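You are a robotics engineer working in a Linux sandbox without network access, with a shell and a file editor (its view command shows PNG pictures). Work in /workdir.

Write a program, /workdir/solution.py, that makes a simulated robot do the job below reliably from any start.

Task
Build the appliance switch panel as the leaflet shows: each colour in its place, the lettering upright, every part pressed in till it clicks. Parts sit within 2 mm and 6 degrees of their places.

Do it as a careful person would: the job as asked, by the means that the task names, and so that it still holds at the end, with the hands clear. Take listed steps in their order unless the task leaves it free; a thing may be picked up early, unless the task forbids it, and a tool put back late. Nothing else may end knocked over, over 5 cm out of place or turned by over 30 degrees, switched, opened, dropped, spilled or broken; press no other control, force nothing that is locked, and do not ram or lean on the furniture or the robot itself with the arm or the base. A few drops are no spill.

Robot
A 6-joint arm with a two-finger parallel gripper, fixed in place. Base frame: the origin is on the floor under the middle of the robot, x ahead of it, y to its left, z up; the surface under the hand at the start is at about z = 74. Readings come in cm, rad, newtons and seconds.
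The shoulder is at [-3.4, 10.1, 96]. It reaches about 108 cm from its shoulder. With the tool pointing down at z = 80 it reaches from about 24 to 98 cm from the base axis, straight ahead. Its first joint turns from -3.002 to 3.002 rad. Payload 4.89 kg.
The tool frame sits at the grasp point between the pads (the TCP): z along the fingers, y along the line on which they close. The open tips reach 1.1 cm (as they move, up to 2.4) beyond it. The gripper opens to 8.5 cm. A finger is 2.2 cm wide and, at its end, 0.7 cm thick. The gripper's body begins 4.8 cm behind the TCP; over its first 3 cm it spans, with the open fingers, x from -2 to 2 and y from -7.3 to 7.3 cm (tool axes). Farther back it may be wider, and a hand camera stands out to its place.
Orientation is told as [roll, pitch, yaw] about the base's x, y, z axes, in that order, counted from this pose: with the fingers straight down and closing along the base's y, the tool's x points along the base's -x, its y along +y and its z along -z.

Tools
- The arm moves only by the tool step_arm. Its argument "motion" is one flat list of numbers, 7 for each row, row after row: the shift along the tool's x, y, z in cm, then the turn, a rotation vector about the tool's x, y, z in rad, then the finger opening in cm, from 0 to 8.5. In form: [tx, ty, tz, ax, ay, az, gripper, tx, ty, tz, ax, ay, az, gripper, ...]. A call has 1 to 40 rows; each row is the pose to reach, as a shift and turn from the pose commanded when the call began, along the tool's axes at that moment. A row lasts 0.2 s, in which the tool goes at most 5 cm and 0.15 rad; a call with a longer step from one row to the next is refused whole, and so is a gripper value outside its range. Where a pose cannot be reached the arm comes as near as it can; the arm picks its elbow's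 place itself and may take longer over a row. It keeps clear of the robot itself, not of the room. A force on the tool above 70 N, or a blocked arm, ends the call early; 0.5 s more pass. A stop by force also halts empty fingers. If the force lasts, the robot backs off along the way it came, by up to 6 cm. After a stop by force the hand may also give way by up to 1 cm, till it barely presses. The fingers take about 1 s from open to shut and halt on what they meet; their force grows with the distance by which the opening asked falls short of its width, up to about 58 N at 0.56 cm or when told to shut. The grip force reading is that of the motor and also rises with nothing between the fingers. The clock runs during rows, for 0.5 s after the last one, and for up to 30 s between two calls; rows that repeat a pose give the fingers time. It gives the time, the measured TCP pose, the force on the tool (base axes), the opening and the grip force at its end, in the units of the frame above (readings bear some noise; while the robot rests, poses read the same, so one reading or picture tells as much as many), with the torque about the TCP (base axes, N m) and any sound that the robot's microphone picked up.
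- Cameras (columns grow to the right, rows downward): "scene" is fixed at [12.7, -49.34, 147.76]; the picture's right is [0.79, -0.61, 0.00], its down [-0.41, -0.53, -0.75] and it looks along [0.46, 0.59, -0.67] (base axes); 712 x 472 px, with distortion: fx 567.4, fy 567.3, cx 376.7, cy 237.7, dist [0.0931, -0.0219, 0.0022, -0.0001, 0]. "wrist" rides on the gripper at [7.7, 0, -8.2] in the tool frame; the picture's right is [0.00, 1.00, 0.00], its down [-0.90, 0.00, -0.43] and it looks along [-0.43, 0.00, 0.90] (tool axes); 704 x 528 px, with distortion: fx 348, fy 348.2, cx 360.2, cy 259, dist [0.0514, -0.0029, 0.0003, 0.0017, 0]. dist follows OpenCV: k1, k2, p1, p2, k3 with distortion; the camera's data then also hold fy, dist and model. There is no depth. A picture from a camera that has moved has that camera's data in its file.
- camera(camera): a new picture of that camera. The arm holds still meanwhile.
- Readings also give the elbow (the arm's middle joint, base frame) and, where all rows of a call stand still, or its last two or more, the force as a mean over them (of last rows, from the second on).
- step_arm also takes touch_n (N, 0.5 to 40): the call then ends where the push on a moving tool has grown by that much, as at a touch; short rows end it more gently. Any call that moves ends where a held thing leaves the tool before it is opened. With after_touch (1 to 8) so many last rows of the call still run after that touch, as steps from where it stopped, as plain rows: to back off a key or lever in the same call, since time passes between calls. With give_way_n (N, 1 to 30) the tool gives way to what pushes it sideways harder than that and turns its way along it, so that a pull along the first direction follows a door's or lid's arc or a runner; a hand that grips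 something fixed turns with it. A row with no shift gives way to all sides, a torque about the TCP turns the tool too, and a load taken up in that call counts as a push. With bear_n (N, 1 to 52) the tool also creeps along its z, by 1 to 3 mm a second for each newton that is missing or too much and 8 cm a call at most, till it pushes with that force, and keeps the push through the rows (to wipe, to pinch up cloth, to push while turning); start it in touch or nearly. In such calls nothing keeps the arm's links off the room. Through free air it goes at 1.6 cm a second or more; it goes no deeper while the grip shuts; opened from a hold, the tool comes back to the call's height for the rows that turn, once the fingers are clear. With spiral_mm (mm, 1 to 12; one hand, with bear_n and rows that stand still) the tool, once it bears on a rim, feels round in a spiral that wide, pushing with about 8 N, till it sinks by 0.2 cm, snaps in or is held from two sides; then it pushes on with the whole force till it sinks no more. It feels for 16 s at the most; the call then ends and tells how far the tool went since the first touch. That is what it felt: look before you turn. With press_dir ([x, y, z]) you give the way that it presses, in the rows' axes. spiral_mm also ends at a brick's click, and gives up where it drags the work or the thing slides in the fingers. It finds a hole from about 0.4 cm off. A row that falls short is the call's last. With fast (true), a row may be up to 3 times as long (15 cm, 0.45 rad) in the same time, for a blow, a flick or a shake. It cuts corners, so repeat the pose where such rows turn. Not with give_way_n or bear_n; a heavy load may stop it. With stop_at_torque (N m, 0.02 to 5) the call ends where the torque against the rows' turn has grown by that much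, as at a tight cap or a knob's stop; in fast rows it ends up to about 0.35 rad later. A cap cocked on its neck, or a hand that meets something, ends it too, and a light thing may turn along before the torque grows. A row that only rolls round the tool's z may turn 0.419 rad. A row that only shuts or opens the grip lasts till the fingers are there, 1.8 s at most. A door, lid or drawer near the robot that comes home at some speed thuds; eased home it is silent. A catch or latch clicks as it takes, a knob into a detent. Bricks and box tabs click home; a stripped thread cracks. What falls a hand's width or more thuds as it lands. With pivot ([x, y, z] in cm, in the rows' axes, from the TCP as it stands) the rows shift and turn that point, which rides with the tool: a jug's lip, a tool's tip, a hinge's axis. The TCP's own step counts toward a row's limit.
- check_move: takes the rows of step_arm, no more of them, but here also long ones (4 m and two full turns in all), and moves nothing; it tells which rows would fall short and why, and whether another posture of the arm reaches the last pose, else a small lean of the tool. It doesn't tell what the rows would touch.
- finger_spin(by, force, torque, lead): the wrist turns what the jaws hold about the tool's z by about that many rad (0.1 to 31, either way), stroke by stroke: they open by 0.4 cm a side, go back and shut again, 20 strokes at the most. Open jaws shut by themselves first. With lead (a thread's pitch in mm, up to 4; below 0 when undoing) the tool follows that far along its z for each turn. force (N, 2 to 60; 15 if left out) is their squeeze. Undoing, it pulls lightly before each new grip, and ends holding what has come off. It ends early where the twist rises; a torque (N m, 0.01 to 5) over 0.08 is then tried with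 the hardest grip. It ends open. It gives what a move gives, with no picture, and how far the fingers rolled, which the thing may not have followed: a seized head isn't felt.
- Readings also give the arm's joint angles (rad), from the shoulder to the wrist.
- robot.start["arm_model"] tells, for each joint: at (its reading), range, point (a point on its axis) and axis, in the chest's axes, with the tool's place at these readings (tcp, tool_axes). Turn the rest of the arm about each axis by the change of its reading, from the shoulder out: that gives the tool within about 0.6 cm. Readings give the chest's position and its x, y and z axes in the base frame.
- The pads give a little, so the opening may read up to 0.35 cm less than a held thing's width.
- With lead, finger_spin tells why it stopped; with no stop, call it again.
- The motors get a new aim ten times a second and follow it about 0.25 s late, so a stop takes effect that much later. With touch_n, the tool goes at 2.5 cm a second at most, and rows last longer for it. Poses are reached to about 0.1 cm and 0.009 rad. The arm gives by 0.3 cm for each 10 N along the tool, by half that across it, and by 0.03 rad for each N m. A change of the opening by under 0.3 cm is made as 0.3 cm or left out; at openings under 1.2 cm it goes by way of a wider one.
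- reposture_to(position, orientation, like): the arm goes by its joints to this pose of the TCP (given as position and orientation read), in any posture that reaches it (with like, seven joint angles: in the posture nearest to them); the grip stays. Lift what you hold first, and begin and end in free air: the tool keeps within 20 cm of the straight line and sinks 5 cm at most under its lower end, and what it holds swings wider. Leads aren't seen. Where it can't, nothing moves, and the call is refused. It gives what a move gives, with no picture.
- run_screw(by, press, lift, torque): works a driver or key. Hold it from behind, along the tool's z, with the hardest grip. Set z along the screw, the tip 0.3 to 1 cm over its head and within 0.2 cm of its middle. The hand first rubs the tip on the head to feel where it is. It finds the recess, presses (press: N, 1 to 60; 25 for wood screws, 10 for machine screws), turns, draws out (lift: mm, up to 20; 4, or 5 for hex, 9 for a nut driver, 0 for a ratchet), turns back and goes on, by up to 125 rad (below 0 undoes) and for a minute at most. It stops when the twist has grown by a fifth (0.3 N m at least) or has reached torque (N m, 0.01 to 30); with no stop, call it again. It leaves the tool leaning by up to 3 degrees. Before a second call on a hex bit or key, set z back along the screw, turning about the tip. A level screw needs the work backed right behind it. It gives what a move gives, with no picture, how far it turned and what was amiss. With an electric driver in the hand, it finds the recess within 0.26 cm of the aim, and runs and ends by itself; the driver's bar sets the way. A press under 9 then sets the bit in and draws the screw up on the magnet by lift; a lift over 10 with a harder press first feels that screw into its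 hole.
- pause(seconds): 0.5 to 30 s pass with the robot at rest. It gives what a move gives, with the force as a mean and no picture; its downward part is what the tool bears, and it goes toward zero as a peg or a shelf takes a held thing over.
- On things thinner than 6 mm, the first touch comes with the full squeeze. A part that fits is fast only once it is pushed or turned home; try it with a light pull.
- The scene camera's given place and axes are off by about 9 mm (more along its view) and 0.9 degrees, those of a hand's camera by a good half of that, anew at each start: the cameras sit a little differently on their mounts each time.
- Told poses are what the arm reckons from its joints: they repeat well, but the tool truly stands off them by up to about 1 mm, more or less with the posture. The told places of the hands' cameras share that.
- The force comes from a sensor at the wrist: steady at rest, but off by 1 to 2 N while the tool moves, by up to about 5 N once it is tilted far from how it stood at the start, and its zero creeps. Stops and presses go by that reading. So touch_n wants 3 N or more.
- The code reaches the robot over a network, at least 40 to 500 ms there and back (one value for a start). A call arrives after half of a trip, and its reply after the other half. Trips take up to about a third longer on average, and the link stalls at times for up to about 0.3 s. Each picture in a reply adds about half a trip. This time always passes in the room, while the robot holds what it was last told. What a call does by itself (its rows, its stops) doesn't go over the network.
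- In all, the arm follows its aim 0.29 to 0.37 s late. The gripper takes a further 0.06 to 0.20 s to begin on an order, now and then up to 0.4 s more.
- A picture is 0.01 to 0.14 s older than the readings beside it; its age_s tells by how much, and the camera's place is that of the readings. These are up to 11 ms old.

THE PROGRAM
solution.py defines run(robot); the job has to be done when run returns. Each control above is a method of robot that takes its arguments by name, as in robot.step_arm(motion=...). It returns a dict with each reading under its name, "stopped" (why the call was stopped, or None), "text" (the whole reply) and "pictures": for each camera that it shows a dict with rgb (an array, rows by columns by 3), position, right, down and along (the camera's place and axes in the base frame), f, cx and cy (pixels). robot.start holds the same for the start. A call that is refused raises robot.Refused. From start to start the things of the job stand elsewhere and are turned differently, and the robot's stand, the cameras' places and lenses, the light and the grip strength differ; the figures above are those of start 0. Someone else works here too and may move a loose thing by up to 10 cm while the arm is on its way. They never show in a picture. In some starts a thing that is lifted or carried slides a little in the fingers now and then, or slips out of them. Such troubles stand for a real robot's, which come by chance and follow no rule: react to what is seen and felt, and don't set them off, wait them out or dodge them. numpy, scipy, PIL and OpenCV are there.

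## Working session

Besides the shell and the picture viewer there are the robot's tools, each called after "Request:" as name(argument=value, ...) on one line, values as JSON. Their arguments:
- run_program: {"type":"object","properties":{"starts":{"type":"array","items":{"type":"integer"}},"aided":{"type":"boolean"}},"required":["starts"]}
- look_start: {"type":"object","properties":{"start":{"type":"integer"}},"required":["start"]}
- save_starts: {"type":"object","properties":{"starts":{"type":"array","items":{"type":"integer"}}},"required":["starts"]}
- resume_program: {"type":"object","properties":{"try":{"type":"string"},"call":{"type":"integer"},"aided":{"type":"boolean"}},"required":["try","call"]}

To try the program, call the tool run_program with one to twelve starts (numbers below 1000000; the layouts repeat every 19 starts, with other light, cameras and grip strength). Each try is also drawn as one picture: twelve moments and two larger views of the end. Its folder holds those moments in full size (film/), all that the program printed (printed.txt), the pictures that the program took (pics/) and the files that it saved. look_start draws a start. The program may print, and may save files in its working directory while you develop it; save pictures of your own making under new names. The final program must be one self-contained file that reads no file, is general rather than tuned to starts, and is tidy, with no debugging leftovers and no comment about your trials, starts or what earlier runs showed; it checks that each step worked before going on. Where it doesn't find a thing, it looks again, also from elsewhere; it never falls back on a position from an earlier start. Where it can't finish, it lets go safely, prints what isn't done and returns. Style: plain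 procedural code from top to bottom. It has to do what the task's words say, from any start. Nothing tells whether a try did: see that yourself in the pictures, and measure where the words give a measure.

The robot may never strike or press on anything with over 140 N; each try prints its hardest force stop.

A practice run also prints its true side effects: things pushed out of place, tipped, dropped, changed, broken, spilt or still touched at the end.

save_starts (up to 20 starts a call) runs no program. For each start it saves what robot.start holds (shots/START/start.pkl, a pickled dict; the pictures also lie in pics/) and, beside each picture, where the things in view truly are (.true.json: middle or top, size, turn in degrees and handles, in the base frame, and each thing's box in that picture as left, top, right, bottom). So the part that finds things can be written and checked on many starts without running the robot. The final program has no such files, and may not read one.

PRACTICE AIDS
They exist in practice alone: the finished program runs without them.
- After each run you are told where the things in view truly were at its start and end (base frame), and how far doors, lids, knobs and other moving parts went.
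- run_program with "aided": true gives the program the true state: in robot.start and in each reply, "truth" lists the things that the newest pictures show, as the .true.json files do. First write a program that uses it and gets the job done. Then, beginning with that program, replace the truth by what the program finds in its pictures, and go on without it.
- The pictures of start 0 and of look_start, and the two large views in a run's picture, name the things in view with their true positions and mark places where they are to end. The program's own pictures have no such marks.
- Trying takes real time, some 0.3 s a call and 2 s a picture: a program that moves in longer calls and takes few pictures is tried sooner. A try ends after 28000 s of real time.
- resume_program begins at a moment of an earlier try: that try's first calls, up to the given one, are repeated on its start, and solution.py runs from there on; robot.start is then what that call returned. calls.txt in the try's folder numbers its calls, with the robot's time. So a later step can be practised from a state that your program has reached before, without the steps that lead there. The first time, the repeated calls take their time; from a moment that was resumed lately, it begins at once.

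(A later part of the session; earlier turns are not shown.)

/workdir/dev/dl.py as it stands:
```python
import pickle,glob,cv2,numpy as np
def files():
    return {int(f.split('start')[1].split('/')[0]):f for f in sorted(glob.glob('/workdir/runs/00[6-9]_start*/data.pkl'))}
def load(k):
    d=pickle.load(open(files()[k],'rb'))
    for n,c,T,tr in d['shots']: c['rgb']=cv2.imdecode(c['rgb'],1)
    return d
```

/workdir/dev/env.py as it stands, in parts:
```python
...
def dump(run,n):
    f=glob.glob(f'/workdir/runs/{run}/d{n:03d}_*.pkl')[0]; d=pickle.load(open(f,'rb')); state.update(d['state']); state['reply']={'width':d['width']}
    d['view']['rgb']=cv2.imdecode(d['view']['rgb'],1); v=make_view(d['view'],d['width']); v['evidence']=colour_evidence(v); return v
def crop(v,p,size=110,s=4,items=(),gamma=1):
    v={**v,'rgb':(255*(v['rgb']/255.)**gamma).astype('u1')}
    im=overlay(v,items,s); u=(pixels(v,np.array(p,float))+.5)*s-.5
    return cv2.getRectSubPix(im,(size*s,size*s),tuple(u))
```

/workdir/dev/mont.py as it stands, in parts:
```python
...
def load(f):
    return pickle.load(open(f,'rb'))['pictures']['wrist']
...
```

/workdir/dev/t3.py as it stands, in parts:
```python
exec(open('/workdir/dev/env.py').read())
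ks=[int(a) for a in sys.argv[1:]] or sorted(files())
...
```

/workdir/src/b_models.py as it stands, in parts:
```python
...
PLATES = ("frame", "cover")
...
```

Request:
run_program(starts=[20,21,22,23,24,25,26,27,28,29,30,31], aided=true)

```text
start 20: the program ran to its end; ended at 414 s after 185 calls; force stops 0; side effects: none; picture: runs/019_start20/film.png
truly, at the start (base frame, cm): cable grommet middle [69.8, 29.7, 75.0], turned 85.0 degrees; cable grommet middle [84.8, 24.8, 75.0], turned 105.0 degrees; earth terminal block middle [89.5, 24.6, 74.7], turned -55.0 degrees; neutral terminal block middle [58.1, 26.4, 74.7], turned 125.0 degrees; grid frame middle [71.5, 46.0, 75.6], turned -90.0 degrees; oven switch module middle [62.3, -13.1, 75.2], turned -106.0 degrees; hob switch module middle [72.8, -16.4, 75.2], turned -90.0 degrees; fridge switch module middle [60.1, 0.4, 75.2], turned 32.0 degrees; dishwasher switch module middle [87.1, 16.7, 75.2], turned -21.0 degrees; dimmer module middle [53.8, 11.5, 75.2], turned 72.0 degrees; fan module middle [52.8, -21.3, 75.2], turned 72.0 degrees; microwave switch module middle [75.1, -26.8, 75.2], turned -164.0 degrees; fuse module middle [81.9, 32.2, 75.2], turned 0.0 degrees; cover plate middle [88.5, -7.0, 75.6], turned -90.0 degrees; fuse carrier middle [56.7, 21.4, 74.9], turned -42.0 degrees; control knob middle [74.8, 33.8, 74.7], turned -154.0 degrees
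truly, at the end (base frame, cm): cable grommet middle [70.5, 18.4, 75.7], turned 103.0 degrees; cable grommet middle [91.7, 3.4, 75.3], turned 132.0 degrees; earth terminal block middle [89.8, 24.8, 74.7], turned -47.0 degrees; neutral terminal block middle [58.1, 26.4, 74.7], turned 125.0 degrees; grid frame middle [71.5, 46.0, 75.6], turned -90.0 degrees; oven switch module middle [62.3, -13.1, 75.2], turned -106.0 degrees; hob switch module middle [72.8, -16.4, 75.2], turned -90.0 degrees; fridge switch module middle [60.1, 0.4, 75.2], turned 32.0 degrees; dishwasher switch module middle [87.2, 16.8, 75.2], turned -22.0 degrees; dimmer module middle [53.8, 11.5, 75.2], turned 72.0 degrees; fan module middle [52.8, -21.3, 75.2], turned 72.0 degrees; microwave switch module middle [75.1, -26.8, 75.2], turned -164.0 degrees; fuse module middle [81.9, 32.2, 75.2], turned 0.0 degrees; cover plate middle [88.5, -7.0, 75.6], turned -90.0 degrees; fuse carrier middle [56.7, 21.4, 74.9], turned -42.0 degrees; control knob middle [74.8, 33.8, 74.7], turned -154.0 degrees
Stopped at the grommet: the fingers cannot get at it. Not fitted: grommet, earth block, neutral block, frame, oven, hob, fridge, dishwasher, dimmer, fan, microwave, fuse, cover, knob, knob, carrier.

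start 21: the program ran to its end; ended at 1419 s after 611 calls; force stops 0; side effects: none; picture: runs/019_start21/film.png
truly, at the start (base frame, cm): cable grommet middle [57.9, 27.5, 75.0], turned 39.0 degrees; cable grommet middle [42.0, 4.3, 75.0], turned 37.0 degrees; earth terminal block middle [71.0, 23.8, 74.7], turned 134.0 degrees; neutral terminal block middle [74.0, 36.5, 74.7], turned -31.0 degrees; grid frame middle [56.5, 41.0, 75.6], turned -90.0 degrees; oven switch module middle [52.4, -10.1, 75.2], turned -9.0 degrees; hob switch module middle [41.3, -3.6, 75.2], turned 11.0 degrees; fridge switch module middle [75.6, -25.4, 75.2], turned 1.0 degrees; dishwasher switch module middle [73.1, 12.2, 75.2], turned -37.0 degrees; dimmer module middle [47.3, -27.3, 75.2], turned -119.0 degrees; fan module middle [72.4, 1.2, 75.2], turned 125.0 degrees; microwave switch module middle [61.5, -15.0, 75.2], turned 167.0 degrees; fuse module middle [39.3, 11.7, 75.2], turned 19.0 degrees; cover plate middle [73.5, -12.0, 75.6], turned -90.0 degrees; fuse carrier middle [70.9, 40.8, 74.9], turned -65.0 degrees; control knob middle [71.0, 56.6, 74.7], turned 72.0 degrees
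truly, at the end (base frame, cm): grid frame middle [57.5, 11.0, 79.1], turned -90.0 degrees; oven switch module middle [60.6, 14.8, 79.3], turned -90.0 degrees; hob switch module middle [60.6, 12.3, 79.3], turned -90.0 degrees; fridge switch module middle [60.6, 9.7, 79.3], turned -90.0 degrees; dishwasher switch module middle [60.6, 7.2, 79.3], turned -90.0 degrees; dimmer module middle [54.4, 14.8, 79.6], turned -90.0 degrees; fan module middle [54.4, 12.3, 79.6], turned -90.0 degrees; microwave switch module middle [54.4, 9.7, 79.3], turned -90.0 degrees; fuse module middle [54.4, 7.2, 79.1], turned -90.0 degrees; cover plate middle [57.5, 11.0, 80.1], turned -90.0 degrees; fuse carrier middle [70.9, 40.8, 74.9], turned -65.0 degrees; control knob middle [71.0, 56.6, 74.7], turned 72.0 degrees; control knob middle [42.6, 34.8, 74.7], turned -135.0 degrees; leaflet middle [88.7, 21.3, 87.3], turned -93.0 degrees
Stopped at the knob: it does not go into its seat. Not fitted: knob, knob, carrier.

start 22: the program ran to its end; ended at 1054 s after 506 calls; force stops 0; side effects: none; picture: runs/019_start22/film.png
truly, at the start (base frame, cm): cable grommet middle [61.2, 34.1, 75.0], turned 126.0 degrees; cable grommet middle [87.0, 1.0, 75.0], turned -41.0 degrees; earth terminal block middle [64.8, 27.1, 74.7], turned 66.0 degrees; neutral terminal block middle [87.5, 49.7, 74.7], turned 163.0 degrees; grid frame middle [71.5, 41.0, 75.6], turned -90.0 degrees; oven switch module middle [65.3, -25.1, 75.2], turned 160.0 degrees; hob switch module middle [83.9, -28.3, 75.2], turned -16.0 degrees; fridge switch module middle [66.2, -3.9, 75.2], turned 15.0 degrees; dishwasher switch module middle [52.8, 18.4, 75.2], turned -131.0 degrees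; dimmer module middle [74.7, -28.3, 75.2], turned 172.0 degrees; fan module middle [54.1, -5.4, 75.2], turned 71.0 degrees; microwave switch module middle [51.1, -17.9, 75.2], turned -98.0 degrees; fuse module middle [84.9, 14.5, 75.2], turned -102.0 degrees; cover plate middle [88.5, -12.0, 75.6], turned -90.0 degrees; fuse carrier middle [84.9, 5.9, 74.9], turned -71.0 degrees; control knob middle [86.3, 27.1, 74.7], turned 118.0 degrees
truly, at the end (base frame, cm): grid frame middle [72.5, 11.0, 79.1], turned -90.0 degrees; oven switch module middle [75.6, 14.8, 79.3], turned -90.0 degrees; hob switch module middle [75.6, 12.3, 79.3], turned -90.0 degrees; fridge switch module middle [75.6, 9.8, 79.3], turned -90.0 degrees; dishwasher switch module middle [75.6, 7.2, 79.3], turned -90.0 degrees; dimmer module middle [69.4, 14.8, 79.6], turned 90.0 degrees; fan module middle [69.4, 12.3, 79.6], turned -90.0 degrees; microwave switch module middle [69.4, 9.8, 80.4], turned -85.0 degrees; fuse module middle [70.0, 6.0, 80.7], turned -84.0 degrees; cover plate middle [72.1, 11.0, 82.0], turned -87.0 degrees; fuse carrier middle [84.9, 5.9, 74.9], turned -71.0 degrees; control knob middle [86.3, 27.1, 74.7], turned 118.0 degrees; control knob middle [81.6, 36.8, 74.7], turned -66.0 degrees
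Stopped at the cover: enough. Not fitted: cover, knob, knob, carrier.

start 23: the program ran to its end; ended at 867 s after 406 calls; force stops 0; side effects: none; picture: runs/019_start23/film.png
truly, at the start (base frame, cm): cable grommet middle [79.0, 35.0, 75.0], turned -30.0 degrees; cable grommet middle [71.1, 29.2, 75.0], turned -144.0 degrees; earth terminal block middle [75.7, 54.0, 74.7], turned 126.0 degrees; neutral terminal block middle [63.4, 28.3, 74.7], turned 126.0 degrees; grid frame middle [66.5, 41.0, 75.6], turned -90.0 degrees; oven switch module middle [82.0, 8.0, 75.2], turned -151.0 degrees; hob switch module middle [43.4, -26.6, 75.2], turned 124.0 degrees; fridge switch module middle [46.6, -0.6, 75.2], turned 23.0 degrees; dishwasher switch module middle [61.4, -3.3, 75.2], turned 0.0 degrees; dimmer module middle [71.6, -34.5, 75.2], turned 168.0 degrees; fan module middle [52.0, -17.5, 75.2], turned -32.0 degrees; microwave switch module middle [67.8, -6.3, 75.2], turned 20.0 degrees; fuse module middle [62.3, -18.4, 75.2], turned -107.0 degrees; cover plate middle [83.5, -12.0, 75.6], turned -90.0 degrees; fuse carrier middle [77.1, 28.0, 74.9], turned -8.0 degrees; control knob middle [49.5, 10.3, 74.7], turned -101.0 degrees
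truly, at the end (base frame, cm): grid frame middle [67.5, 11.0, 79.1], turned -90.0 degrees; oven switch module middle [70.6, 14.8, 79.3], turned -90.0 degrees; hob switch module middle [70.6, 12.3, 79.3], turned -90.0 degrees; fridge switch module middle [70.6, 9.7, 79.3], turned -90.0 degrees; dishwasher switch module middle [70.6, 7.2, 79.3], turned -90.0 degrees; dimmer module middle [64.4, 14.8, 79.6], turned -90.0 degrees; fan module middle [64.4, 12.3, 79.6], turned -90.0 degrees; microwave switch module middle [64.5, 9.9, 80.7], turned -90.0 degrees; fuse module middle [64.4, 6.9, 80.4], turned -90.0 degrees; cover plate middle [76.5, -3.2, 77.5], turned -96.0 degrees; fuse carrier middle [77.1, 28.0, 74.9], turned -8.0 degrees; control knob middle [49.5, 10.3, 74.7], turned -101.0 degrees; control knob middle [80.2, 19.7, 74.7], turned 151.0 degrees
Stopped at the cover: enough. Not fitted: cover, knob, knob, carrier.

start 24: the program ran to its end; ended at 1723 s after 654 calls; force stops 0; side effects: none; picture: runs/019_start24/film.png
truly, at the start (base frame, cm): cable grommet middle [86.0, 39.0, 75.0], turned -94.0 degrees; cable grommet middle [45.8, 1.6, 75.0], turned -81.0 degrees; earth terminal block middle [55.1, 7.8, 74.7], turned -63.0 degrees; neutral terminal block middle [93.3, 36.4, 74.7], turned 4.0 degrees; grid frame middle [66.5, 31.0, 75.6], turned -90.0 degrees; oven switch module middle [81.9, -36.7, 75.2], turned -62.0 degrees; hob switch module middle [63.3, -18.0, 75.2], turned 25.0 degrees; fridge switch module middle [71.6, -27.9, 75.2], turned -49.0 degrees; dishwasher switch module middle [43.5, -24.4, 75.2], turned 48.0 degrees; dimmer module middle [63.9, -39.8, 75.2], turned 7.0 degrees; fan module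 middle [73.5, -42.1, 75.2], turned 119.0 degrees; microwave switch module middle [57.8, -32.6, 75.2], turned -11.0 degrees; fuse module middle [55.4, -17.1, 75.2], turned -75.0 degrees; cover plate middle [83.5, -22.0, 75.6], turned -90.0 degrees; fuse carrier middle [70.2, 19.9, 74.9], turned -69.0 degrees; control knob middle [78.0, 19.1, 74.7], turned -15.0 degrees
truly, at the end (base frame, cm): 
Stopped at the knob: it does not go into its seat. Not fitted: knob, carrier.

start 25: the program ran to its end; ended at 1305 s after 535 calls; force stops 0; side effects: none; picture: runs/019_start25/film.png
truly, at the start (base frame, cm): cable grommet middle [46.3, 37.4, 75.0], turned 156.0 degrees; cable grommet middle [65.0, 25.8, 75.0], turned 123.0 degrees; earth terminal block middle [69.8, 5.7, 74.7], turned 17.0 degrees; neutral terminal block middle [59.9, 23.5, 74.7], turned 134.0 degrees; grid frame middle [56.5, 36.0, 75.6], turned -90.0 degrees; oven switch module middle [45.5, 0.0, 75.2], turned 3.0 degrees; hob switch module middle [36.1, 10.9, 75.2], turned 169.0 degrees; fridge switch module middle [52.7, -37.6, 75.2], turned 75.0 degrees; dishwasher switch module middle [66.3, -29.3, 75.2], turned 80.0 degrees; dimmer module middle [55.4, -18.4, 75.2], turned -11.0 degrees; fan module middle [73.5, -30.6, 75.2], turned 138.0 degrees; microwave switch module middle [35.9, -6.2, 75.2], turned 139.0 degrees; fuse module middle [46.6, -9.1, 75.2], turned 18.0 degrees; cover plate middle [73.5, -17.0, 75.6], turned -90.0 degrees; fuse carrier middle [42.8, 17.4, 74.9], turned 96.0 degrees; control knob middle [72.0, 30.3, 74.7], turned -19.0 degrees
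truly, at the end (base frame, cm): 
Stopped at the hob: it was not found. Not fitted: hob, fridge, dishwasher, dimmer, fan, microwave, fuse, cover, knob, knob, carrier.

start 26: the program ran to its end; ended at 1479 s after 617 calls; force stops 0; side effects: none; picture: runs/019_start26/film.png
truly, at the start (base frame, cm): cable grommet middle [87.5, 33.2, 75.0], turned 7.0 degrees; cable grommet middle [87.2, 1.4, 75.0], turned 159.0 degrees; earth terminal block middle [86.5, 10.3, 74.7], turned 9.0 degrees; neutral terminal block middle [87.2, 37.3, 74.7], turned 14.0 degrees; grid frame middle [71.5, 36.0, 75.6], turned -90.0 degrees; oven switch module middle [92.9, -32.9, 75.2], turned 128.0 degrees; hob switch module middle [53.1, 7.2, 75.2], turned 23.0 degrees; fridge switch module middle [62.5, -32.7, 75.2], turned -124.0 degrees; dishwasher switch module middle [50.5, -23.0, 75.2], turned 145.0 degrees; dimmer module middle [70.8, -22.5, 75.2], turned -7.0 degrees; fan module middle [55.7, -11.0, 75.2], turned -143.0 degrees; microwave switch module middle [63.9, -8.8, 75.2], turned -127.0 degrees; fuse module middle [82.4, -32.6, 75.2], turned 7.0 degrees; cover plate middle [88.5, -17.0, 75.6], turned -90.0 degrees; fuse carrier middle [72.9, 22.6, 74.9], turned -4.0 degrees; control knob middle [55.8, 19.4, 74.7], turned 28.0 degrees
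truly, at the end (base frame, cm): cable grommet middle [70.5, 8.4, 75.7], turned 76.0 degrees; grid frame middle [72.5, 6.0, 79.1], turned -90.0 degrees; oven switch module middle [72.6, -12.0, 75.7], turned -130.0 degrees; hob switch module middle [53.1, 7.2, 75.2], turned 23.0 degrees; fridge switch module middle [62.5, -32.7, 75.2], turned -124.0 degrees; dishwasher switch module middle [50.5, -23.0, 75.2], turned 145.0 degrees; dimmer module middle [70.8, -22.5, 75.2], turned -7.0 degrees; fan module middle [55.7, -11.0, 75.2], turned -143.0 degrees; microwave switch module middle [63.9, -8.8, 75.2], turned -127.0 degrees; fuse module middle [82.4, -32.6, 75.2], turned 7.0 degrees; cover plate middle [88.5, -17.0, 75.6], turned -90.0 degrees; fuse carrier middle [73.4, 22.8, 74.9], turned 21.0 degrees; control knob middle [55.8, 19.4, 74.7], turned 28.0 degrees; control knob middle [79.7, 21.4, 74.7], turned 117.0 degrees
Stopped at the oven: it was not found. Not fitted: oven, hob, fridge, dishwasher, dimmer, fan, microwave, fuse, cover, knob, knob, carrier.

start 27: the program ran to its end; ended at 248 s after 114 calls; force stops 0; side effects: none; picture: runs/019_start27/film.png
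truly, at the start (base frame, cm): cable grommet middle [44.8, -3.7, 75.0], turned -37.0 degrees; cable grommet middle [62.6, 44.7, 75.0], turned 138.0 degrees; earth terminal block middle [74.6, 3.2, 74.7], turned 154.0 degrees; neutral terminal block middle [76.4, 35.2, 74.7], turned -154.0 degrees; grid frame middle [61.5, 31.0, 75.6], turned -90.0 degrees; oven switch module middle [43.6, -40.1, 75.2], turned 168.0 degrees; hob switch module middle [77.8, -1.9, 75.2], turned 179.0 degrees; fridge switch module middle [41.6, -16.0, 75.2], turned 31.0 degrees; dishwasher switch module middle [80.0, -8.7, 75.2], turned 59.0 degrees; dimmer module middle [71.9, -36.9, 75.2], turned -102.0 degrees; fan module middle [66.3, -23.2, 75.2], turned -179.0 degrees; microwave switch module middle [48.3, -12.5, 75.2], turned 21.0 degrees; fuse module middle [59.0, -15.7, 75.2], turned 25.0 degrees; cover plate middle [78.5, -22.0, 75.6], turned -90.0 degrees; fuse carrier middle [38.4, 19.8, 74.9], turned -28.0 degrees; control knob middle [75.8, 8.6, 74.7], turned -113.0 degrees
truly, at the end (base frame, cm): cable grommet middle [60.5, 3.4, 75.7], turned 50.0 degrees; cable grommet middle [60.5, -1.4, 75.7], turned -165.0 degrees; earth terminal block middle [65.5, 3.8, 76.2], turned 90.0 degrees; neutral terminal block middle [65.5, -1.8, 76.2], turned -90.0 degrees; grid frame middle [61.7, 16.3, 75.1], turned -91.0 degrees; oven switch module middle [43.6, -40.1, 75.2], turned 168.0 degrees; hob switch module middle [77.8, -1.9, 75.2], turned 179.0 degrees; fridge switch module middle [41.6, -16.0, 75.2], turned 31.0 degrees; dishwasher switch module middle [80.0, -8.7, 75.2], turned 59.0 degrees; dimmer module middle [71.9, -36.9, 75.2], turned -102.0 degrees; fan module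 middle [66.3, -23.2, 75.2], turned -179.0 degrees; microwave switch module middle [48.3, -12.5, 75.2], turned 21.0 degrees; fuse module middle [59.0, -15.7, 75.2], turned 25.0 degrees; cover plate middle [78.5, -22.0, 75.6], turned -90.0 degrees; fuse carrier middle [38.4, 19.8, 74.9], turned -28.0 degrees; control knob middle [75.8, 8.6, 74.7], turned -113.0 degrees
Stopped at the frame: enough. Not fitted: frame, oven, hob, fridge, dishwasher, dimmer, fan, microwave, fuse, cover, knob, knob, carrier.

start 28: the program ran to its end; ended at 400 s after 199 calls; force stops 0; side effects: none; picture: runs/019_start28/film.png
truly, at the start (base frame, cm): cable grommet middle [78.5, 42.9, 75.0], turned -50.0 degrees; cable grommet middle [71.7, 27.6, 75.0], turned 91.0 degrees; earth terminal block middle [59.4, 18.8, 74.7], turned 178.0 degrees; neutral terminal block middle [75.2, 51.0, 74.7], turned -46.0 degrees; grid frame middle [61.5, 36.0, 75.6], turned -90.0 degrees; oven switch module middle [55.2, -23.8, 75.2], turned 66.0 degrees; hob switch module middle [35.0, -14.4, 75.2], turned 28.0 degrees; fridge switch module middle [57.9, -38.6, 75.2], turned 64.0 degrees; dishwasher switch module middle [46.3, -1.9, 75.2], turned 77.0 degrees; dimmer module middle [50.3, -9.3, 75.2], turned 11.0 degrees; fan module middle [62.8, -28.4, 75.2], turned 69.0 degrees; microwave switch module middle [38.2, -33.9, 75.2], turned 166.0 degrees; fuse module middle [74.2, -31.0, 75.2], turned -165.0 degrees; cover plate middle [78.5, -17.0, 75.6], turned -90.0 degrees; fuse carrier middle [73.5, 23.0, 74.9], turned 170.0 degrees; control knob middle [63.6, 51.3, 74.7], turned -168.0 degrees
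truly, at the end (base frame, cm): cable grommet middle [60.5, 3.6, 75.7], turned 11.0 degrees; cable grommet middle [60.5, 8.4, 75.7], turned 28.0 degrees; earth terminal block middle [65.5, 8.8, 76.2], turned 90.0 degrees; neutral terminal block middle [65.5, 3.2, 76.2], turned 90.0 degrees; grid frame middle [61.8, 20.8, 75.1], turned -89.0 degrees; oven switch module middle [55.2, -23.8, 75.2], turned 66.0 degrees; hob switch module middle [35.0, -14.4, 75.2], turned 28.0 degrees; fridge switch module middle [57.9, -38.6, 75.2], turned 64.0 degrees; dishwasher switch module middle [46.3, -1.9, 75.2], turned 77.0 degrees; dimmer module middle [50.3, -9.3, 75.2], turned 11.0 degrees; fan module middle [62.8, -28.4, 75.2], turned 69.0 degrees; microwave switch module middle [38.2, -33.9, 75.2], turned 166.0 degrees; fuse module middle [74.2, -31.0, 75.2], turned -165.0 degrees; cover plate middle [78.5, -17.0, 75.6], turned -90.0 degrees; fuse carrier middle [73.5, 23.0, 74.9], turned 170.0 degrees; control knob middle [63.6, 51.3, 74.7], turned -168.0 degrees
Stopped at the frame: enough. Not fitted: frame, oven, hob, fridge, dishwasher, dimmer, fan, microwave, fuse, cover, knob, knob, carrier.

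start 29: the program ran to its end; ended at 1135 s after 435 calls; force stops 0; side effects: none; picture: runs/019_start29/film.png
truly, at the start (base frame, cm): cable grommet middle [87.6, 2.9, 75.0], turned -158.0 degrees; cable grommet middle [56.5, 5.7, 75.0], turned -134.0 degrees; earth terminal block middle [69.9, -19.4, 74.7], turned 102.0 degrees; neutral terminal block middle [77.2, 10.1, 74.7], turned 109.0 degrees; grid frame middle [71.5, 26.0, 75.6], turned -90.0 degrees; oven switch module middle [62.5, -20.6, 75.2], turned -139.0 degrees; hob switch module middle [76.7, -22.0, 75.2], turned -87.0 degrees; fridge switch module middle [56.8, -14.1, 75.2], turned -74.0 degrees; dishwasher switch module middle [57.1, -7.2, 75.2], turned 13.0 degrees; dimmer module middle [61.0, -44.1, 75.2], turned 178.0 degrees; fan module middle [89.1, -5.7, 75.2], turned 26.0 degrees; microwave switch module middle [76.9, -29.0, 75.2], turned -41.0 degrees; fuse module middle [63.7, -50.3, 75.2], turned 48.0 degrees; cover plate middle [88.5, -27.0, 75.6], turned -90.0 degrees; fuse carrier middle [81.9, 19.5, 74.9], turned -39.0 degrees; control knob middle [64.6, 8.6, 74.7], turned 162.0 degrees
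truly, at the end (base frame, cm): grid frame middle [72.5, -4.0, 79.1], turned -90.0 degrees; oven switch module middle [75.6, -0.2, 79.3], turned -90.0 degrees; hob switch module middle [75.6, -2.7, 79.3], turned -90.0 degrees; fridge switch module middle [75.6, -5.2, 79.3], turned -90.0 degrees; dishwasher switch module middle [75.6, -7.8, 79.3], turned -90.0 degrees; dimmer module middle [69.4, -0.2, 79.6], turned -90.0 degrees; fan module middle [69.4, -2.7, 79.6], turned -90.0 degrees; microwave switch module middle [69.4, -5.2, 79.3], turned -90.0 degrees; fuse module middle [69.4, -7.8, 79.1], turned -90.0 degrees; cover plate middle [80.9, -17.8, 77.4], turned -87.0 degrees; fuse carrier middle [81.9, 19.5, 74.9], turned -39.0 degrees; control knob middle [64.6, 8.6, 74.7], turned 162.0 degrees; control knob middle [82.5, 10.4, 74.7], turned 57.0 degrees
Stopped at the cover: enough. Not fitted: cover, knob, knob, carrier.

start 30: the program ran to its end; ended at 1387 s after 506 calls; force stops 0; side effects: none; picture: runs/019_start30/film.png
truly, at the start (base frame, cm): cable grommet middle [62.8, 27.0, 75.0], turned -132.0 degrees; cable grommet middle [81.0, 46.3, 75.0], turned 29.0 degrees; earth terminal block middle [83.3, 15.2, 74.7], turned 147.0 degrees; neutral terminal block middle [78.5, 28.8, 74.7], turned 124.0 degrees; grid frame middle [66.5, 41.0, 75.6], turned -90.0 degrees; oven switch module middle [51.4, -6.2, 75.2], turned -114.0 degrees; hob switch module middle [59.5, -2.9, 75.2], turned -78.0 degrees; fridge switch module middle [70.5, -8.9, 75.2], turned -121.0 degrees; dishwasher switch module middle [58.9, -31.3, 75.2], turned 130.0 degrees; dimmer module middle [68.8, -24.2, 75.2], turned 102.0 degrees;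 fan module middle [40.3, -11.8, 75.2], turned -71.0 degrees; microwave switch module middle [48.6, 7.0, 75.2], turned -64.0 degrees; fuse module middle [62.1, -22.4, 75.2], turned 40.0 degrees; cover plate middle [83.5, -12.0, 75.6], turned -90.0 degrees; fuse carrier middle [84.4, 9.0, 74.9], turned 101.0 degrees; control knob middle [85.6, 26.0, 74.7], turned 8.0 degrees
truly, at the end (base frame, cm): cable grommet middle [65.5, 13.4, 75.7], turned -70.0 degrees; cable grommet middle [65.5, 8.6, 75.7], turned 95.0 degrees; earth terminal block middle [88.7, 15.6, 74.7], turned 94.0 degrees; neutral terminal block middle [78.5, 28.8, 74.7], turned 124.0 degrees; grid frame middle [66.5, 41.0, 75.6], turned -90.0 degrees; oven switch module middle [51.4, -6.2, 75.2], turned -114.0 degrees; hob switch module middle [59.5, -2.9, 75.2], turned -78.0 degrees; fridge switch module middle [70.5, -8.9, 75.2], turned -121.0 degrees; dishwasher switch module middle [58.9, -31.3, 75.2], turned 130.0 degrees; dimmer module middle [68.8, -24.2, 75.2], turned 102.0 degrees; fan module middle [40.3, -11.8, 75.2], turned -71.0 degrees; microwave switch module middle [48.6, 7.0, 75.2], turned -64.0 degrees; fuse module middle [62.1, -22.4, 75.2], turned 40.0 degrees; cover plate middle [83.5, -12.0, 75.6], turned -90.0 degrees; fuse carrier middle [84.4, 9.0, 74.9], turned 101.0 degrees; control knob middle [85.6, 26.0, 74.7], turned 8.0 degrees
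Stopped at the earth block: it was not found. Not fitted: earth block, neutral block, frame, oven, hob, fridge, dishwasher, dimmer, fan, microwave, fuse, cover, knob, knob, carrier.

start 31: the program ran to its end; ended at 1564 s after 697 calls; force stops 0; side effects: none; picture: runs/019_start31/film.png
truly, at the start (base frame, cm): cable grommet middle [81.2, 10.2, 75.0], turned -73.0 degrees; cable grommet middle [87.5, 10.1, 75.0], turned -7.0 degrees; earth terminal block middle [85.3, 49.2, 74.7], turned -111.0 degrees; neutral terminal block middle [62.8, 26.1, 74.7], turned -147.0 degrees; grid frame middle [66.5, 41.0, 75.6], turned -90.0 degrees; oven switch module middle [62.0, -7.6, 75.2], turned 90.0 degrees; hob switch module middle [64.2, -18.2, 75.2], turned 97.0 degrees; fridge switch module middle [84.3, -31.1, 75.2], turned 154.0 degrees; dishwasher switch module middle [52.6, 5.6, 75.2], turned 32.0 degrees; dimmer module middle [50.5, -9.1, 75.2], turned 138.0 degrees; fan module middle [66.2, -26.2, 75.2], turned 140.0 degrees; microwave switch module middle [86.3, 2.6, 75.2], turned -104.0 degrees; fuse module middle [70.1, -7.5, 75.2], turned 26.0 degrees; cover plate middle [83.5, -12.0, 75.6], turned -90.0 degrees; fuse carrier middle [76.4, 53.2, 74.9], turned -21.0 degrees; control knob middle [51.2, 15.0, 74.7], turned 132.0 degrees
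truly, at the end (base frame, cm): cable grommet middle [65.5, 8.6, 75.7], turned -58.0 degrees; grid frame middle [67.5, 11.0, 79.1], turned -90.0 degrees; oven switch module middle [70.6, 14.8, 79.3], turned -90.0 degrees; hob switch module middle [70.6, 12.3, 79.3], turned -90.0 degrees; fridge switch module middle [70.6, 9.7, 79.3], turned -90.0 degrees; dishwasher switch module middle [70.6, 7.2, 79.3], turned -90.0 degrees; dimmer module middle [64.4, 14.8, 79.6], turned -90.0 degrees; fan module middle [64.4, 12.3, 79.7], turned -90.0 degrees; microwave switch module middle [64.4, 9.3, 80.3], turned -90.0 degrees; fuse module middle [49.5, -10.0, 75.5], turned -90.0 degrees; cover plate middle [83.5, -12.0, 75.6], turned -90.0 degrees; control knob middle [51.2, 15.0, 74.7], turned 132.0 degrees; control knob middle [81.3, 38.4, 74.7], turned -99.0 degrees
Stopped at the fuse: it does not go into its seat. Not fitted: fuse, cover, knob, knob, carrier.
```

```bash
cd /workdir; for s in 20 21 22 23 24 25 26 27 28 29 30 31; do echo "== $s"; grep -E "FIRST|CHAOS [a-z]|LANDED|STUCK|NOCLICK|END" runs/019_start$s/log.txt | grep -v "STUCK CHAOS" | sed 's/; the commanded pose.*one//; s/(\(\-\?[0-9.]*\))/\1/g; s/array//; s/push .*NOCLICK/NOCLICK/' | cut -c1-130 | head -22; done
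```

```text
== 20
[55 p15] FIRST 0
[86 p17]  CHAOS grommet [ 4.34  5.27 11.2 ]
[101 p20]  LANDED (([ 16.1 , -11.19,   1.22]), -26.0, 62)
[109 p22]  STUCK None ['fit_part', 'insert', 'line_up', 'travel', 'go']
[322 p55]  CHAOS grommet [ 5.28 -5.82 11.15]
[337 p58]  LANDED (([ 19.2 , -12.69,   1.32]), 132.0, 90)
[346 p60]  STUCK None ['fit_part', 'insert', 'line_up', 'travel', 'go']
[366 p63]  STUCK the fingers cannot get at it ['run', 'fit_part', 'fetch', 'make_room']
[373 p64]  STUCK the fingers cannot get at it ['run', 'fit_part', 'fetch', 'make_room']
[380 p65]  STUCK the fingers cannot get at it ['run', 'fit_part', 'fetch', 'make_room']
[386 p66]  STUCK the fingers cannot get at it ['run', 'fit_part', 'fetch', 'make_room']
[393 p67]  STUCK the fingers cannot get at it ['run', 'fit_part', 'fetch', 'make_room']
[399 p68]  STUCK the fingers cannot get at it ['run', 'fit_part', 'fetch', 'make_room']
[406 p69]  STUCK the fingers cannot get at it ['run', 'fit_part', 'fetch', 'make_room']
[414 p69] END calls 114 real 1866 cpu 838 None
== 21
[55 p15] FIRST 14
[860 p72]  CHAOS knob [ 2.07  7.83 11.13]
[876 p75]  LANDED None
[876 p75]  STUCK None ['fit_part', 'insert', 'line_up', 'travel', 'go']
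[953 p81]  STUCK it does not go into its seat ['run', 'fit_part', 'insert']
[1028 p86]  STUCK it does not go into its seat ['run', 'fit_part', 'insert']
[1104 p91]  STUCK it does not go into its seat ['run', 'fit_part', 'insert']
[1179 p96]  STUCK it does not go into its seat ['run', 'fit_part', 'insert']
[1254 p101]  STUCK it does not go into its seat ['run', 'fit_part', 'insert']
[1330 p106]  STUCK it does not go into its seat ['run', 'fit_part', 'insert']
[1404 p111]  STUCK it does not go into its seat ['run', 'fit_part', 'insert']
[1419 p111] END calls 499 real 1266 cpu 64 None
== 22
[53 p15] FIRST 8
[222 p31]   NOCLICK [0.07 0.04] [-0.3, -0.7, 1.0]
[468 p46]  CHAOS dishwasher [-7.97 -1.82 11.97]
[483 p49]  LANDED (([-20.18,  -4.83,   1.25]), -75.0, 87)
[492 p51]  STUCK None ['fit_part', 'insert', 'line_up', 'travel', 'go']
[610 p58]  CHAOS dimmer [-3.04 -4.79 12.47]
[624 p61]  LANDED (([ -1.08, -14.73,   1.25]), -109.0, 87)
[632 p63]  STUCK None ['fit_part', 'insert', 'line_up', 'travel', 'go']
[746 p70]  CHAOS fan [-6.5  -3.09 12.45]
[761 p73]  LANDED (([-30.08,  -5.33,   1.25]), 134.0, 87)
[770 p75]  STUCK None ['fit_part', 'insert', 'line_up', 'travel', 'go']
[886 p82]  CHAOS microwave [-3.09 -1.3  13.14]
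[902 p85]  LANDED (([-3.28, -1.73,  6.95]), -87.0, 22)
[982 p91]  CHAOS fuse [-3.06 -3.81 13.  ]
[997 p94]  LANDED (([-2.48, -5.13,  6.75]), -84.0, 87)
[1024 p98]  CHAOS cover [ 0.04 -0.37 11.25]
[1040 p101]  LANDED (([-0.38, -0.13,  8.05]), -87.0, 6)
[1048 p103]  STUCK enough ['_run_module_as_main', '_run_code', '<module>', 'run']
[1054 p103] END calls 397 real 690 cpu 50 None
== 23
[55 p15] FIRST 11
[220 p30]   NOCLICK [-0.05 -0.  ] [0.0, -1.6, 1.8]
[251 p31]  STUCK the fingers did not close on it ['fit_part', 'fetch', 'make_room', 'pick']
[719 p61]  CHAOS microwave [-3.15 -1.28 13.02]
[736 p64]  LANDED (([-2.96, -1.12,  6.75]), -90.0, 5)
[792 p69]  CHAOS fuse [-3.15 -3.74 13.03]
[808 p72]  LANDED (([-3.06, -4.12,  6.45]), -90.0, 16)
[836 p76]  CHAOS cover [ 4.55 -6.97 11.84]
[852 p79]  LANDED (([  9.04, -14.22,   3.55]), -96.0, 19)
[860 p81]  STUCK enough ['_run_module_as_main', '_run_code', '<module>', 'run']
[867 p81] END calls 322 real 595 cpu 47 None
== 24
[66 p15] FIRST 14
[940 p69]  CHAOS knob [ 0.18  4.32 11.5 ]
[958 p72]  LANDED None
[958 p72]  STUCK None ['fit_part', 'insert', 'line_up', 'travel', 'go']
[1077 p88]  CHAOS knob [ 6.97  3.4  12.98]
[1094 p91]  LANDED None
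[1094 p91]  STUCK None ['fit_part', 'insert', 'line_up', 'travel', 'go']
[1188 p98]  STUCK it does not go into its seat ['run', 'fit_part', 'insert']
[1274 p103]  STUCK it does not go into its seat ['run', 'fit_part', 'insert']
[1360 p108]  STUCK it does not go into its seat ['run', 'fit_part', 'insert']
[1446 p113]  STUCK it does not go into its seat ['run', 'fit_part', 'insert']
[1533 p118]  STUCK it does not go into its seat ['run', 'fit_part', 'insert']
[1619 p123]  STUCK it does not go into its seat ['run', 'fit_part', 'insert']
[1705 p128]  STUCK it does not go into its seat ['run', 'fit_part', 'insert']
[1722 p128] END calls 524 real 1438 cpu 72 None
== 25
[61 p15] FIRST 6
[370 p38]  CHAOS hob [-2.03  4.8  12.57]
[386 p41]  LANDED None
[386 p41]  STUCK None ['fit_part', 'insert', 'line_up', 'travel', 'go']
[522 p67]  STUCK it was not found ['fit_part', 'fetch', 'locate']
[637 p91]  STUCK it was not found ['fit_part', 'fetch', 'locate']
[791 p115]  STUCK it was not found ['fit_part', 'fetch', 'locate']
[903 p139]  STUCK it was not found ['fit_part', 'fetch', 'locate']
[1036 p163]  STUCK it was not found ['fit_part', 'fetch', 'locate']
[1168 p187]  STUCK it was not found ['fit_part', 'fetch', 'locate']
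[1292 p211]  STUCK it was not found ['fit_part', 'fetch', 'locate']
[1305 p211] END calls 322 real 2759 cpu 1249 None
== 26
[52 p15] FIRST 4
[193 p29]  CHAOS frame [-0.38 11.25  9.63]
[208 p32]  LANDED (([ 1.38, 22.76,  1.82]), -73.0, 6)
[216 p34]  STUCK None ['fit_part', 'insert', 'line_up', 'travel', 'go']
[359 p51]  CHAOS oven [ 1.36 -8.35 11.69]
[373 p54]  LANDED (([ -4.12, -17.94,   1.72]), -113.0, 180)
[381 p56]  STUCK None ['fit_part', 'insert', 'line_up', 'travel', 'go']
[525 p82]  STUCK it was not found ['fit_part', 'fetch', 'locate']
[672 p108]  STUCK it was not found ['fit_part', 'fetch', 'locate']
[830 p134]  STUCK it was not found ['fit_part', 'fetch', 'locate']
[1048 p177]  STUCK it was not found ['fit_part', 'fetch', 'locate']
[1203 p203]  STUCK it was not found ['fit_part', 'fetch', 'locate']
[1346 p229]  STUCK it was not found ['fit_part', 'fetch', 'locate']
[1465 p253]  STUCK it was not found ['fit_part', 'fetch', 'locate']
[1479 p253] END calls 362 real 4468 cpu 2769 None
== 27
[61 p15] FIRST 4
[215 p29]  CHAOS frame [-0.22  7.55  9.73]
[232 p32]  LANDED (([-0.82, 15.27,  1.13]), -91.0, 6)
[242 p34]  STUCK enough ['_run_module_as_main', '_run_code', '<module>', 'run']
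[248 p34] END calls 79 real 221 cpu 24 None
== 28
[53 p15] FIRST 2
[144 p23]  CHAOS earth block [-1.03  9.43 11.14]
[159 p26]  LANDED (([-7.21, 15.79,  0.64]), 2.0, 90)
[168 p28]  STUCK None ['fit_part', 'insert', 'line_up', 'travel', 'go']
[254 p35]  CHAOS neutral block [ 3.79  0.86 11.01]
[270 p38]  LANDED (([-2.81, 12.59,  0.74]), 9.0, 0)
[278 p40]  STUCK None ['fit_part', 'insert', 'line_up', 'travel', 'go']
[370 p49]  CHAOS frame [-0.29  7.51  9.66]
[386 p52]  LANDED (([-0.71, 14.79,  1.14]), -89.0, 6)
[394 p54]  STUCK enough ['_run_module_as_main', '_run_code', '<module>', 'run']
[400 p54] END calls 142 real 310 cpu 32 None
== 29
[72 p15] FIRST 13
[268 p30]   NOCLICK [-0.01  0.  ] [-0.2, 0.4, 0.8]
[416 p36]  STUCK the fingers did not close on it ['fit_part', 'fetch', 'make_room', 'pick']
[991 p66]  STUCK stopped in row 11: the held thing left the tool ['fit_part', 'insert', 'line_up', 'travel', 'go']
[1097 p73]  CHAOS cover [ 4.61 -7.04 11.8 ]
[1116 p76]  LANDED (([  8.37, -13.82,   3.44]), -87.0, 21)
[1126 p78]  STUCK enough ['_run_module_as_main', '_run_code', '<module>', 'run']
[1135 p78] END calls 356 real 737 cpu 50 None
== 30
[57 p15] FIRST 2
[147 p23]  CHAOS earth block [ 7.76  3.34 11.09]
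[163 p26]  LANDED (([21.16,  4.62,  0.74]), 94.0, 0)
[170 p28]  STUCK None ['fit_part', 'insert', 'line_up', 'travel', 'go']
[349 p57]  STUCK it was not found ['fit_part', 'fetch', 'locate']
[506 p84]  STUCK it was not found ['fit_part', 'fetch', 'locate']
[708 p112]  STUCK it was not found ['fit_part', 'fetch', 'locate']
[864 p141]  STUCK it was not found ['fit_part', 'fetch', 'locate']
[1042 p170]  STUCK it was not found ['fit_part', 'fetch', 'locate']
[1208 p202]  STUCK it was not found ['fit_part', 'fetch', 'locate']
[1380 p231]  STUCK it was not found ['fit_part', 'fetch', 'locate']
[1387 p231] END calls 274 real 4576 cpu 2908 None
== 31
[61 p15] FIRST 8
[270 p32]   NOCLICK [-0.  0.] [-0.2, 0.6, 1.3]
[580 p48]  CHAOS dishwasher [-6.46 -4.8  12.06]
[595 p51]  LANDED (([-28.69, -17.31,   1.25]), -171.0, 87)
[604 p53]  STUCK None ['fit_part', 'insert', 'line_up', 'travel', 'go']
[735 p61]  CHAOS dimmer [-7.5  -5.4  12.14]
[751 p64]  LANDED (([-18.09,  -1.01,   2.15]), -2.0, 79)
[761 p66]  STUCK None ['fit_part', 'insert', 'line_up', 'travel', 'go']
[896 p76]  CHAOS fan [-2.45 -8.24 12.41]
[912 p79]  LANDED (([ -2.49, -29.81,   1.25]), -145.0, 87)
[921 p81]  STUCK None ['fit_part', 'insert', 'line_up', 'travel', 'go']
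[1072 p89]  CHAOS microwave [-3.15 -1.32 13.04]
[1089 p92]  LANDED (([-3.09, -1.71,  6.45]), -90.0, 33)
[1146 p97]  CHAOS fuse [-3.14 -3.82 12.9 ]
[1164 p100]  LANDED (([  6.31, -15.61,   1.55]), -161.0, 180)
[1173 p102]  STUCK None ['fit_part', 'insert', 'line_up', 'travel', 'go']
[1277 p110]  STUCK it does not go into its seat ['run', 'fit_part', 'insert']
[1324 p115]  STUCK it does not go into its seat ['run', 'fit_part', 'insert']
[1369 p120]  STUCK it does not go into its seat ['run', 'fit_part', 'insert']
[1414 p125]  STUCK it does not go into its seat ['run', 'fit_part', 'insert']
[1458 p130]  STUCK it does not go into its seat ['run', 'fit_part', 'insert']
[1503 p135]  STUCK it does not go into its seat ['run', 'fit_part', 'insert']
```

```bash
cd /workdir && cat dev/mont.py; cat > dev/drops.py <<'E'
exec(open('/workdir/dev/env.py').read())
def drops(pat):
    out=[]
    for f in sorted(glob.glob(f'/workdir/runs/{pat}/drop*.pkl')):
        m=pickle.load(open(f,'rb')); m['run']=f.split('/')[-2]; m['id']=m['run'][-2:]+'.'+f[-5]; out.append(m)
    return out
def label(im,t):
    cv2.putText(im,t,(3,14),0,0.45,(0,0,0),3); cv2.putText(im,t,(3,14),0,0.45,(255,255,255),1); return im
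E
python - <<'E'
exec(open('/workdir/dev/drops.py').read())
ims=[]
for m in drops('019_*'):
    if m['true']:
        v=dump(m['run'],m['pics'][3]); p=m['true']['centre']; big=m['name'] in PLATES
        im=crop(v,p,340 if big else 130,1 if big else 2)
    else:
        v=dump(m['run'],m['pics'][0]); im=v['rgb'][:,88:616,::-1].copy()
    ims.append(label(cv2.resize(im,(260,260),interpolation=cv2.INTER_AREA),m['id']+' '+m['name']))
while len(ims)%6: ims.append(ims[0]*0)
cv2.imwrite('/tmp/a.png',np.vstack([np.hstack(ims[i:i+6]) for i in range(0,len(ims),6)]))
E
```

```text
import sys,pickle,cv2,numpy as np
def mont(ims,cols,out='/tmp/m.png'):
    ims=list(ims)
    while len(ims)%cols: ims.append(ims[0]*0)
    cv2.imwrite(out,np.vstack([np.hstack(ims[k:k+cols]) for k in range(0,len(ims),cols)]))
def load(f):
    return pickle.load(open(f,'rb'))['pictures']['wrist']
def crop(f,cx,cy,w,h,s,gamma=1):
    im=load(f)['rgb'][...,::-1][cy-h//2:cy+h//2,cx-w//2:cx+w//2]
    im=(255*(im/255.)**gamma).astype('u1')
    return cv2.resize(im[::-1,::-1],None,fx=s,fy=s,interpolation=cv2.INTER_CUBIC)
```

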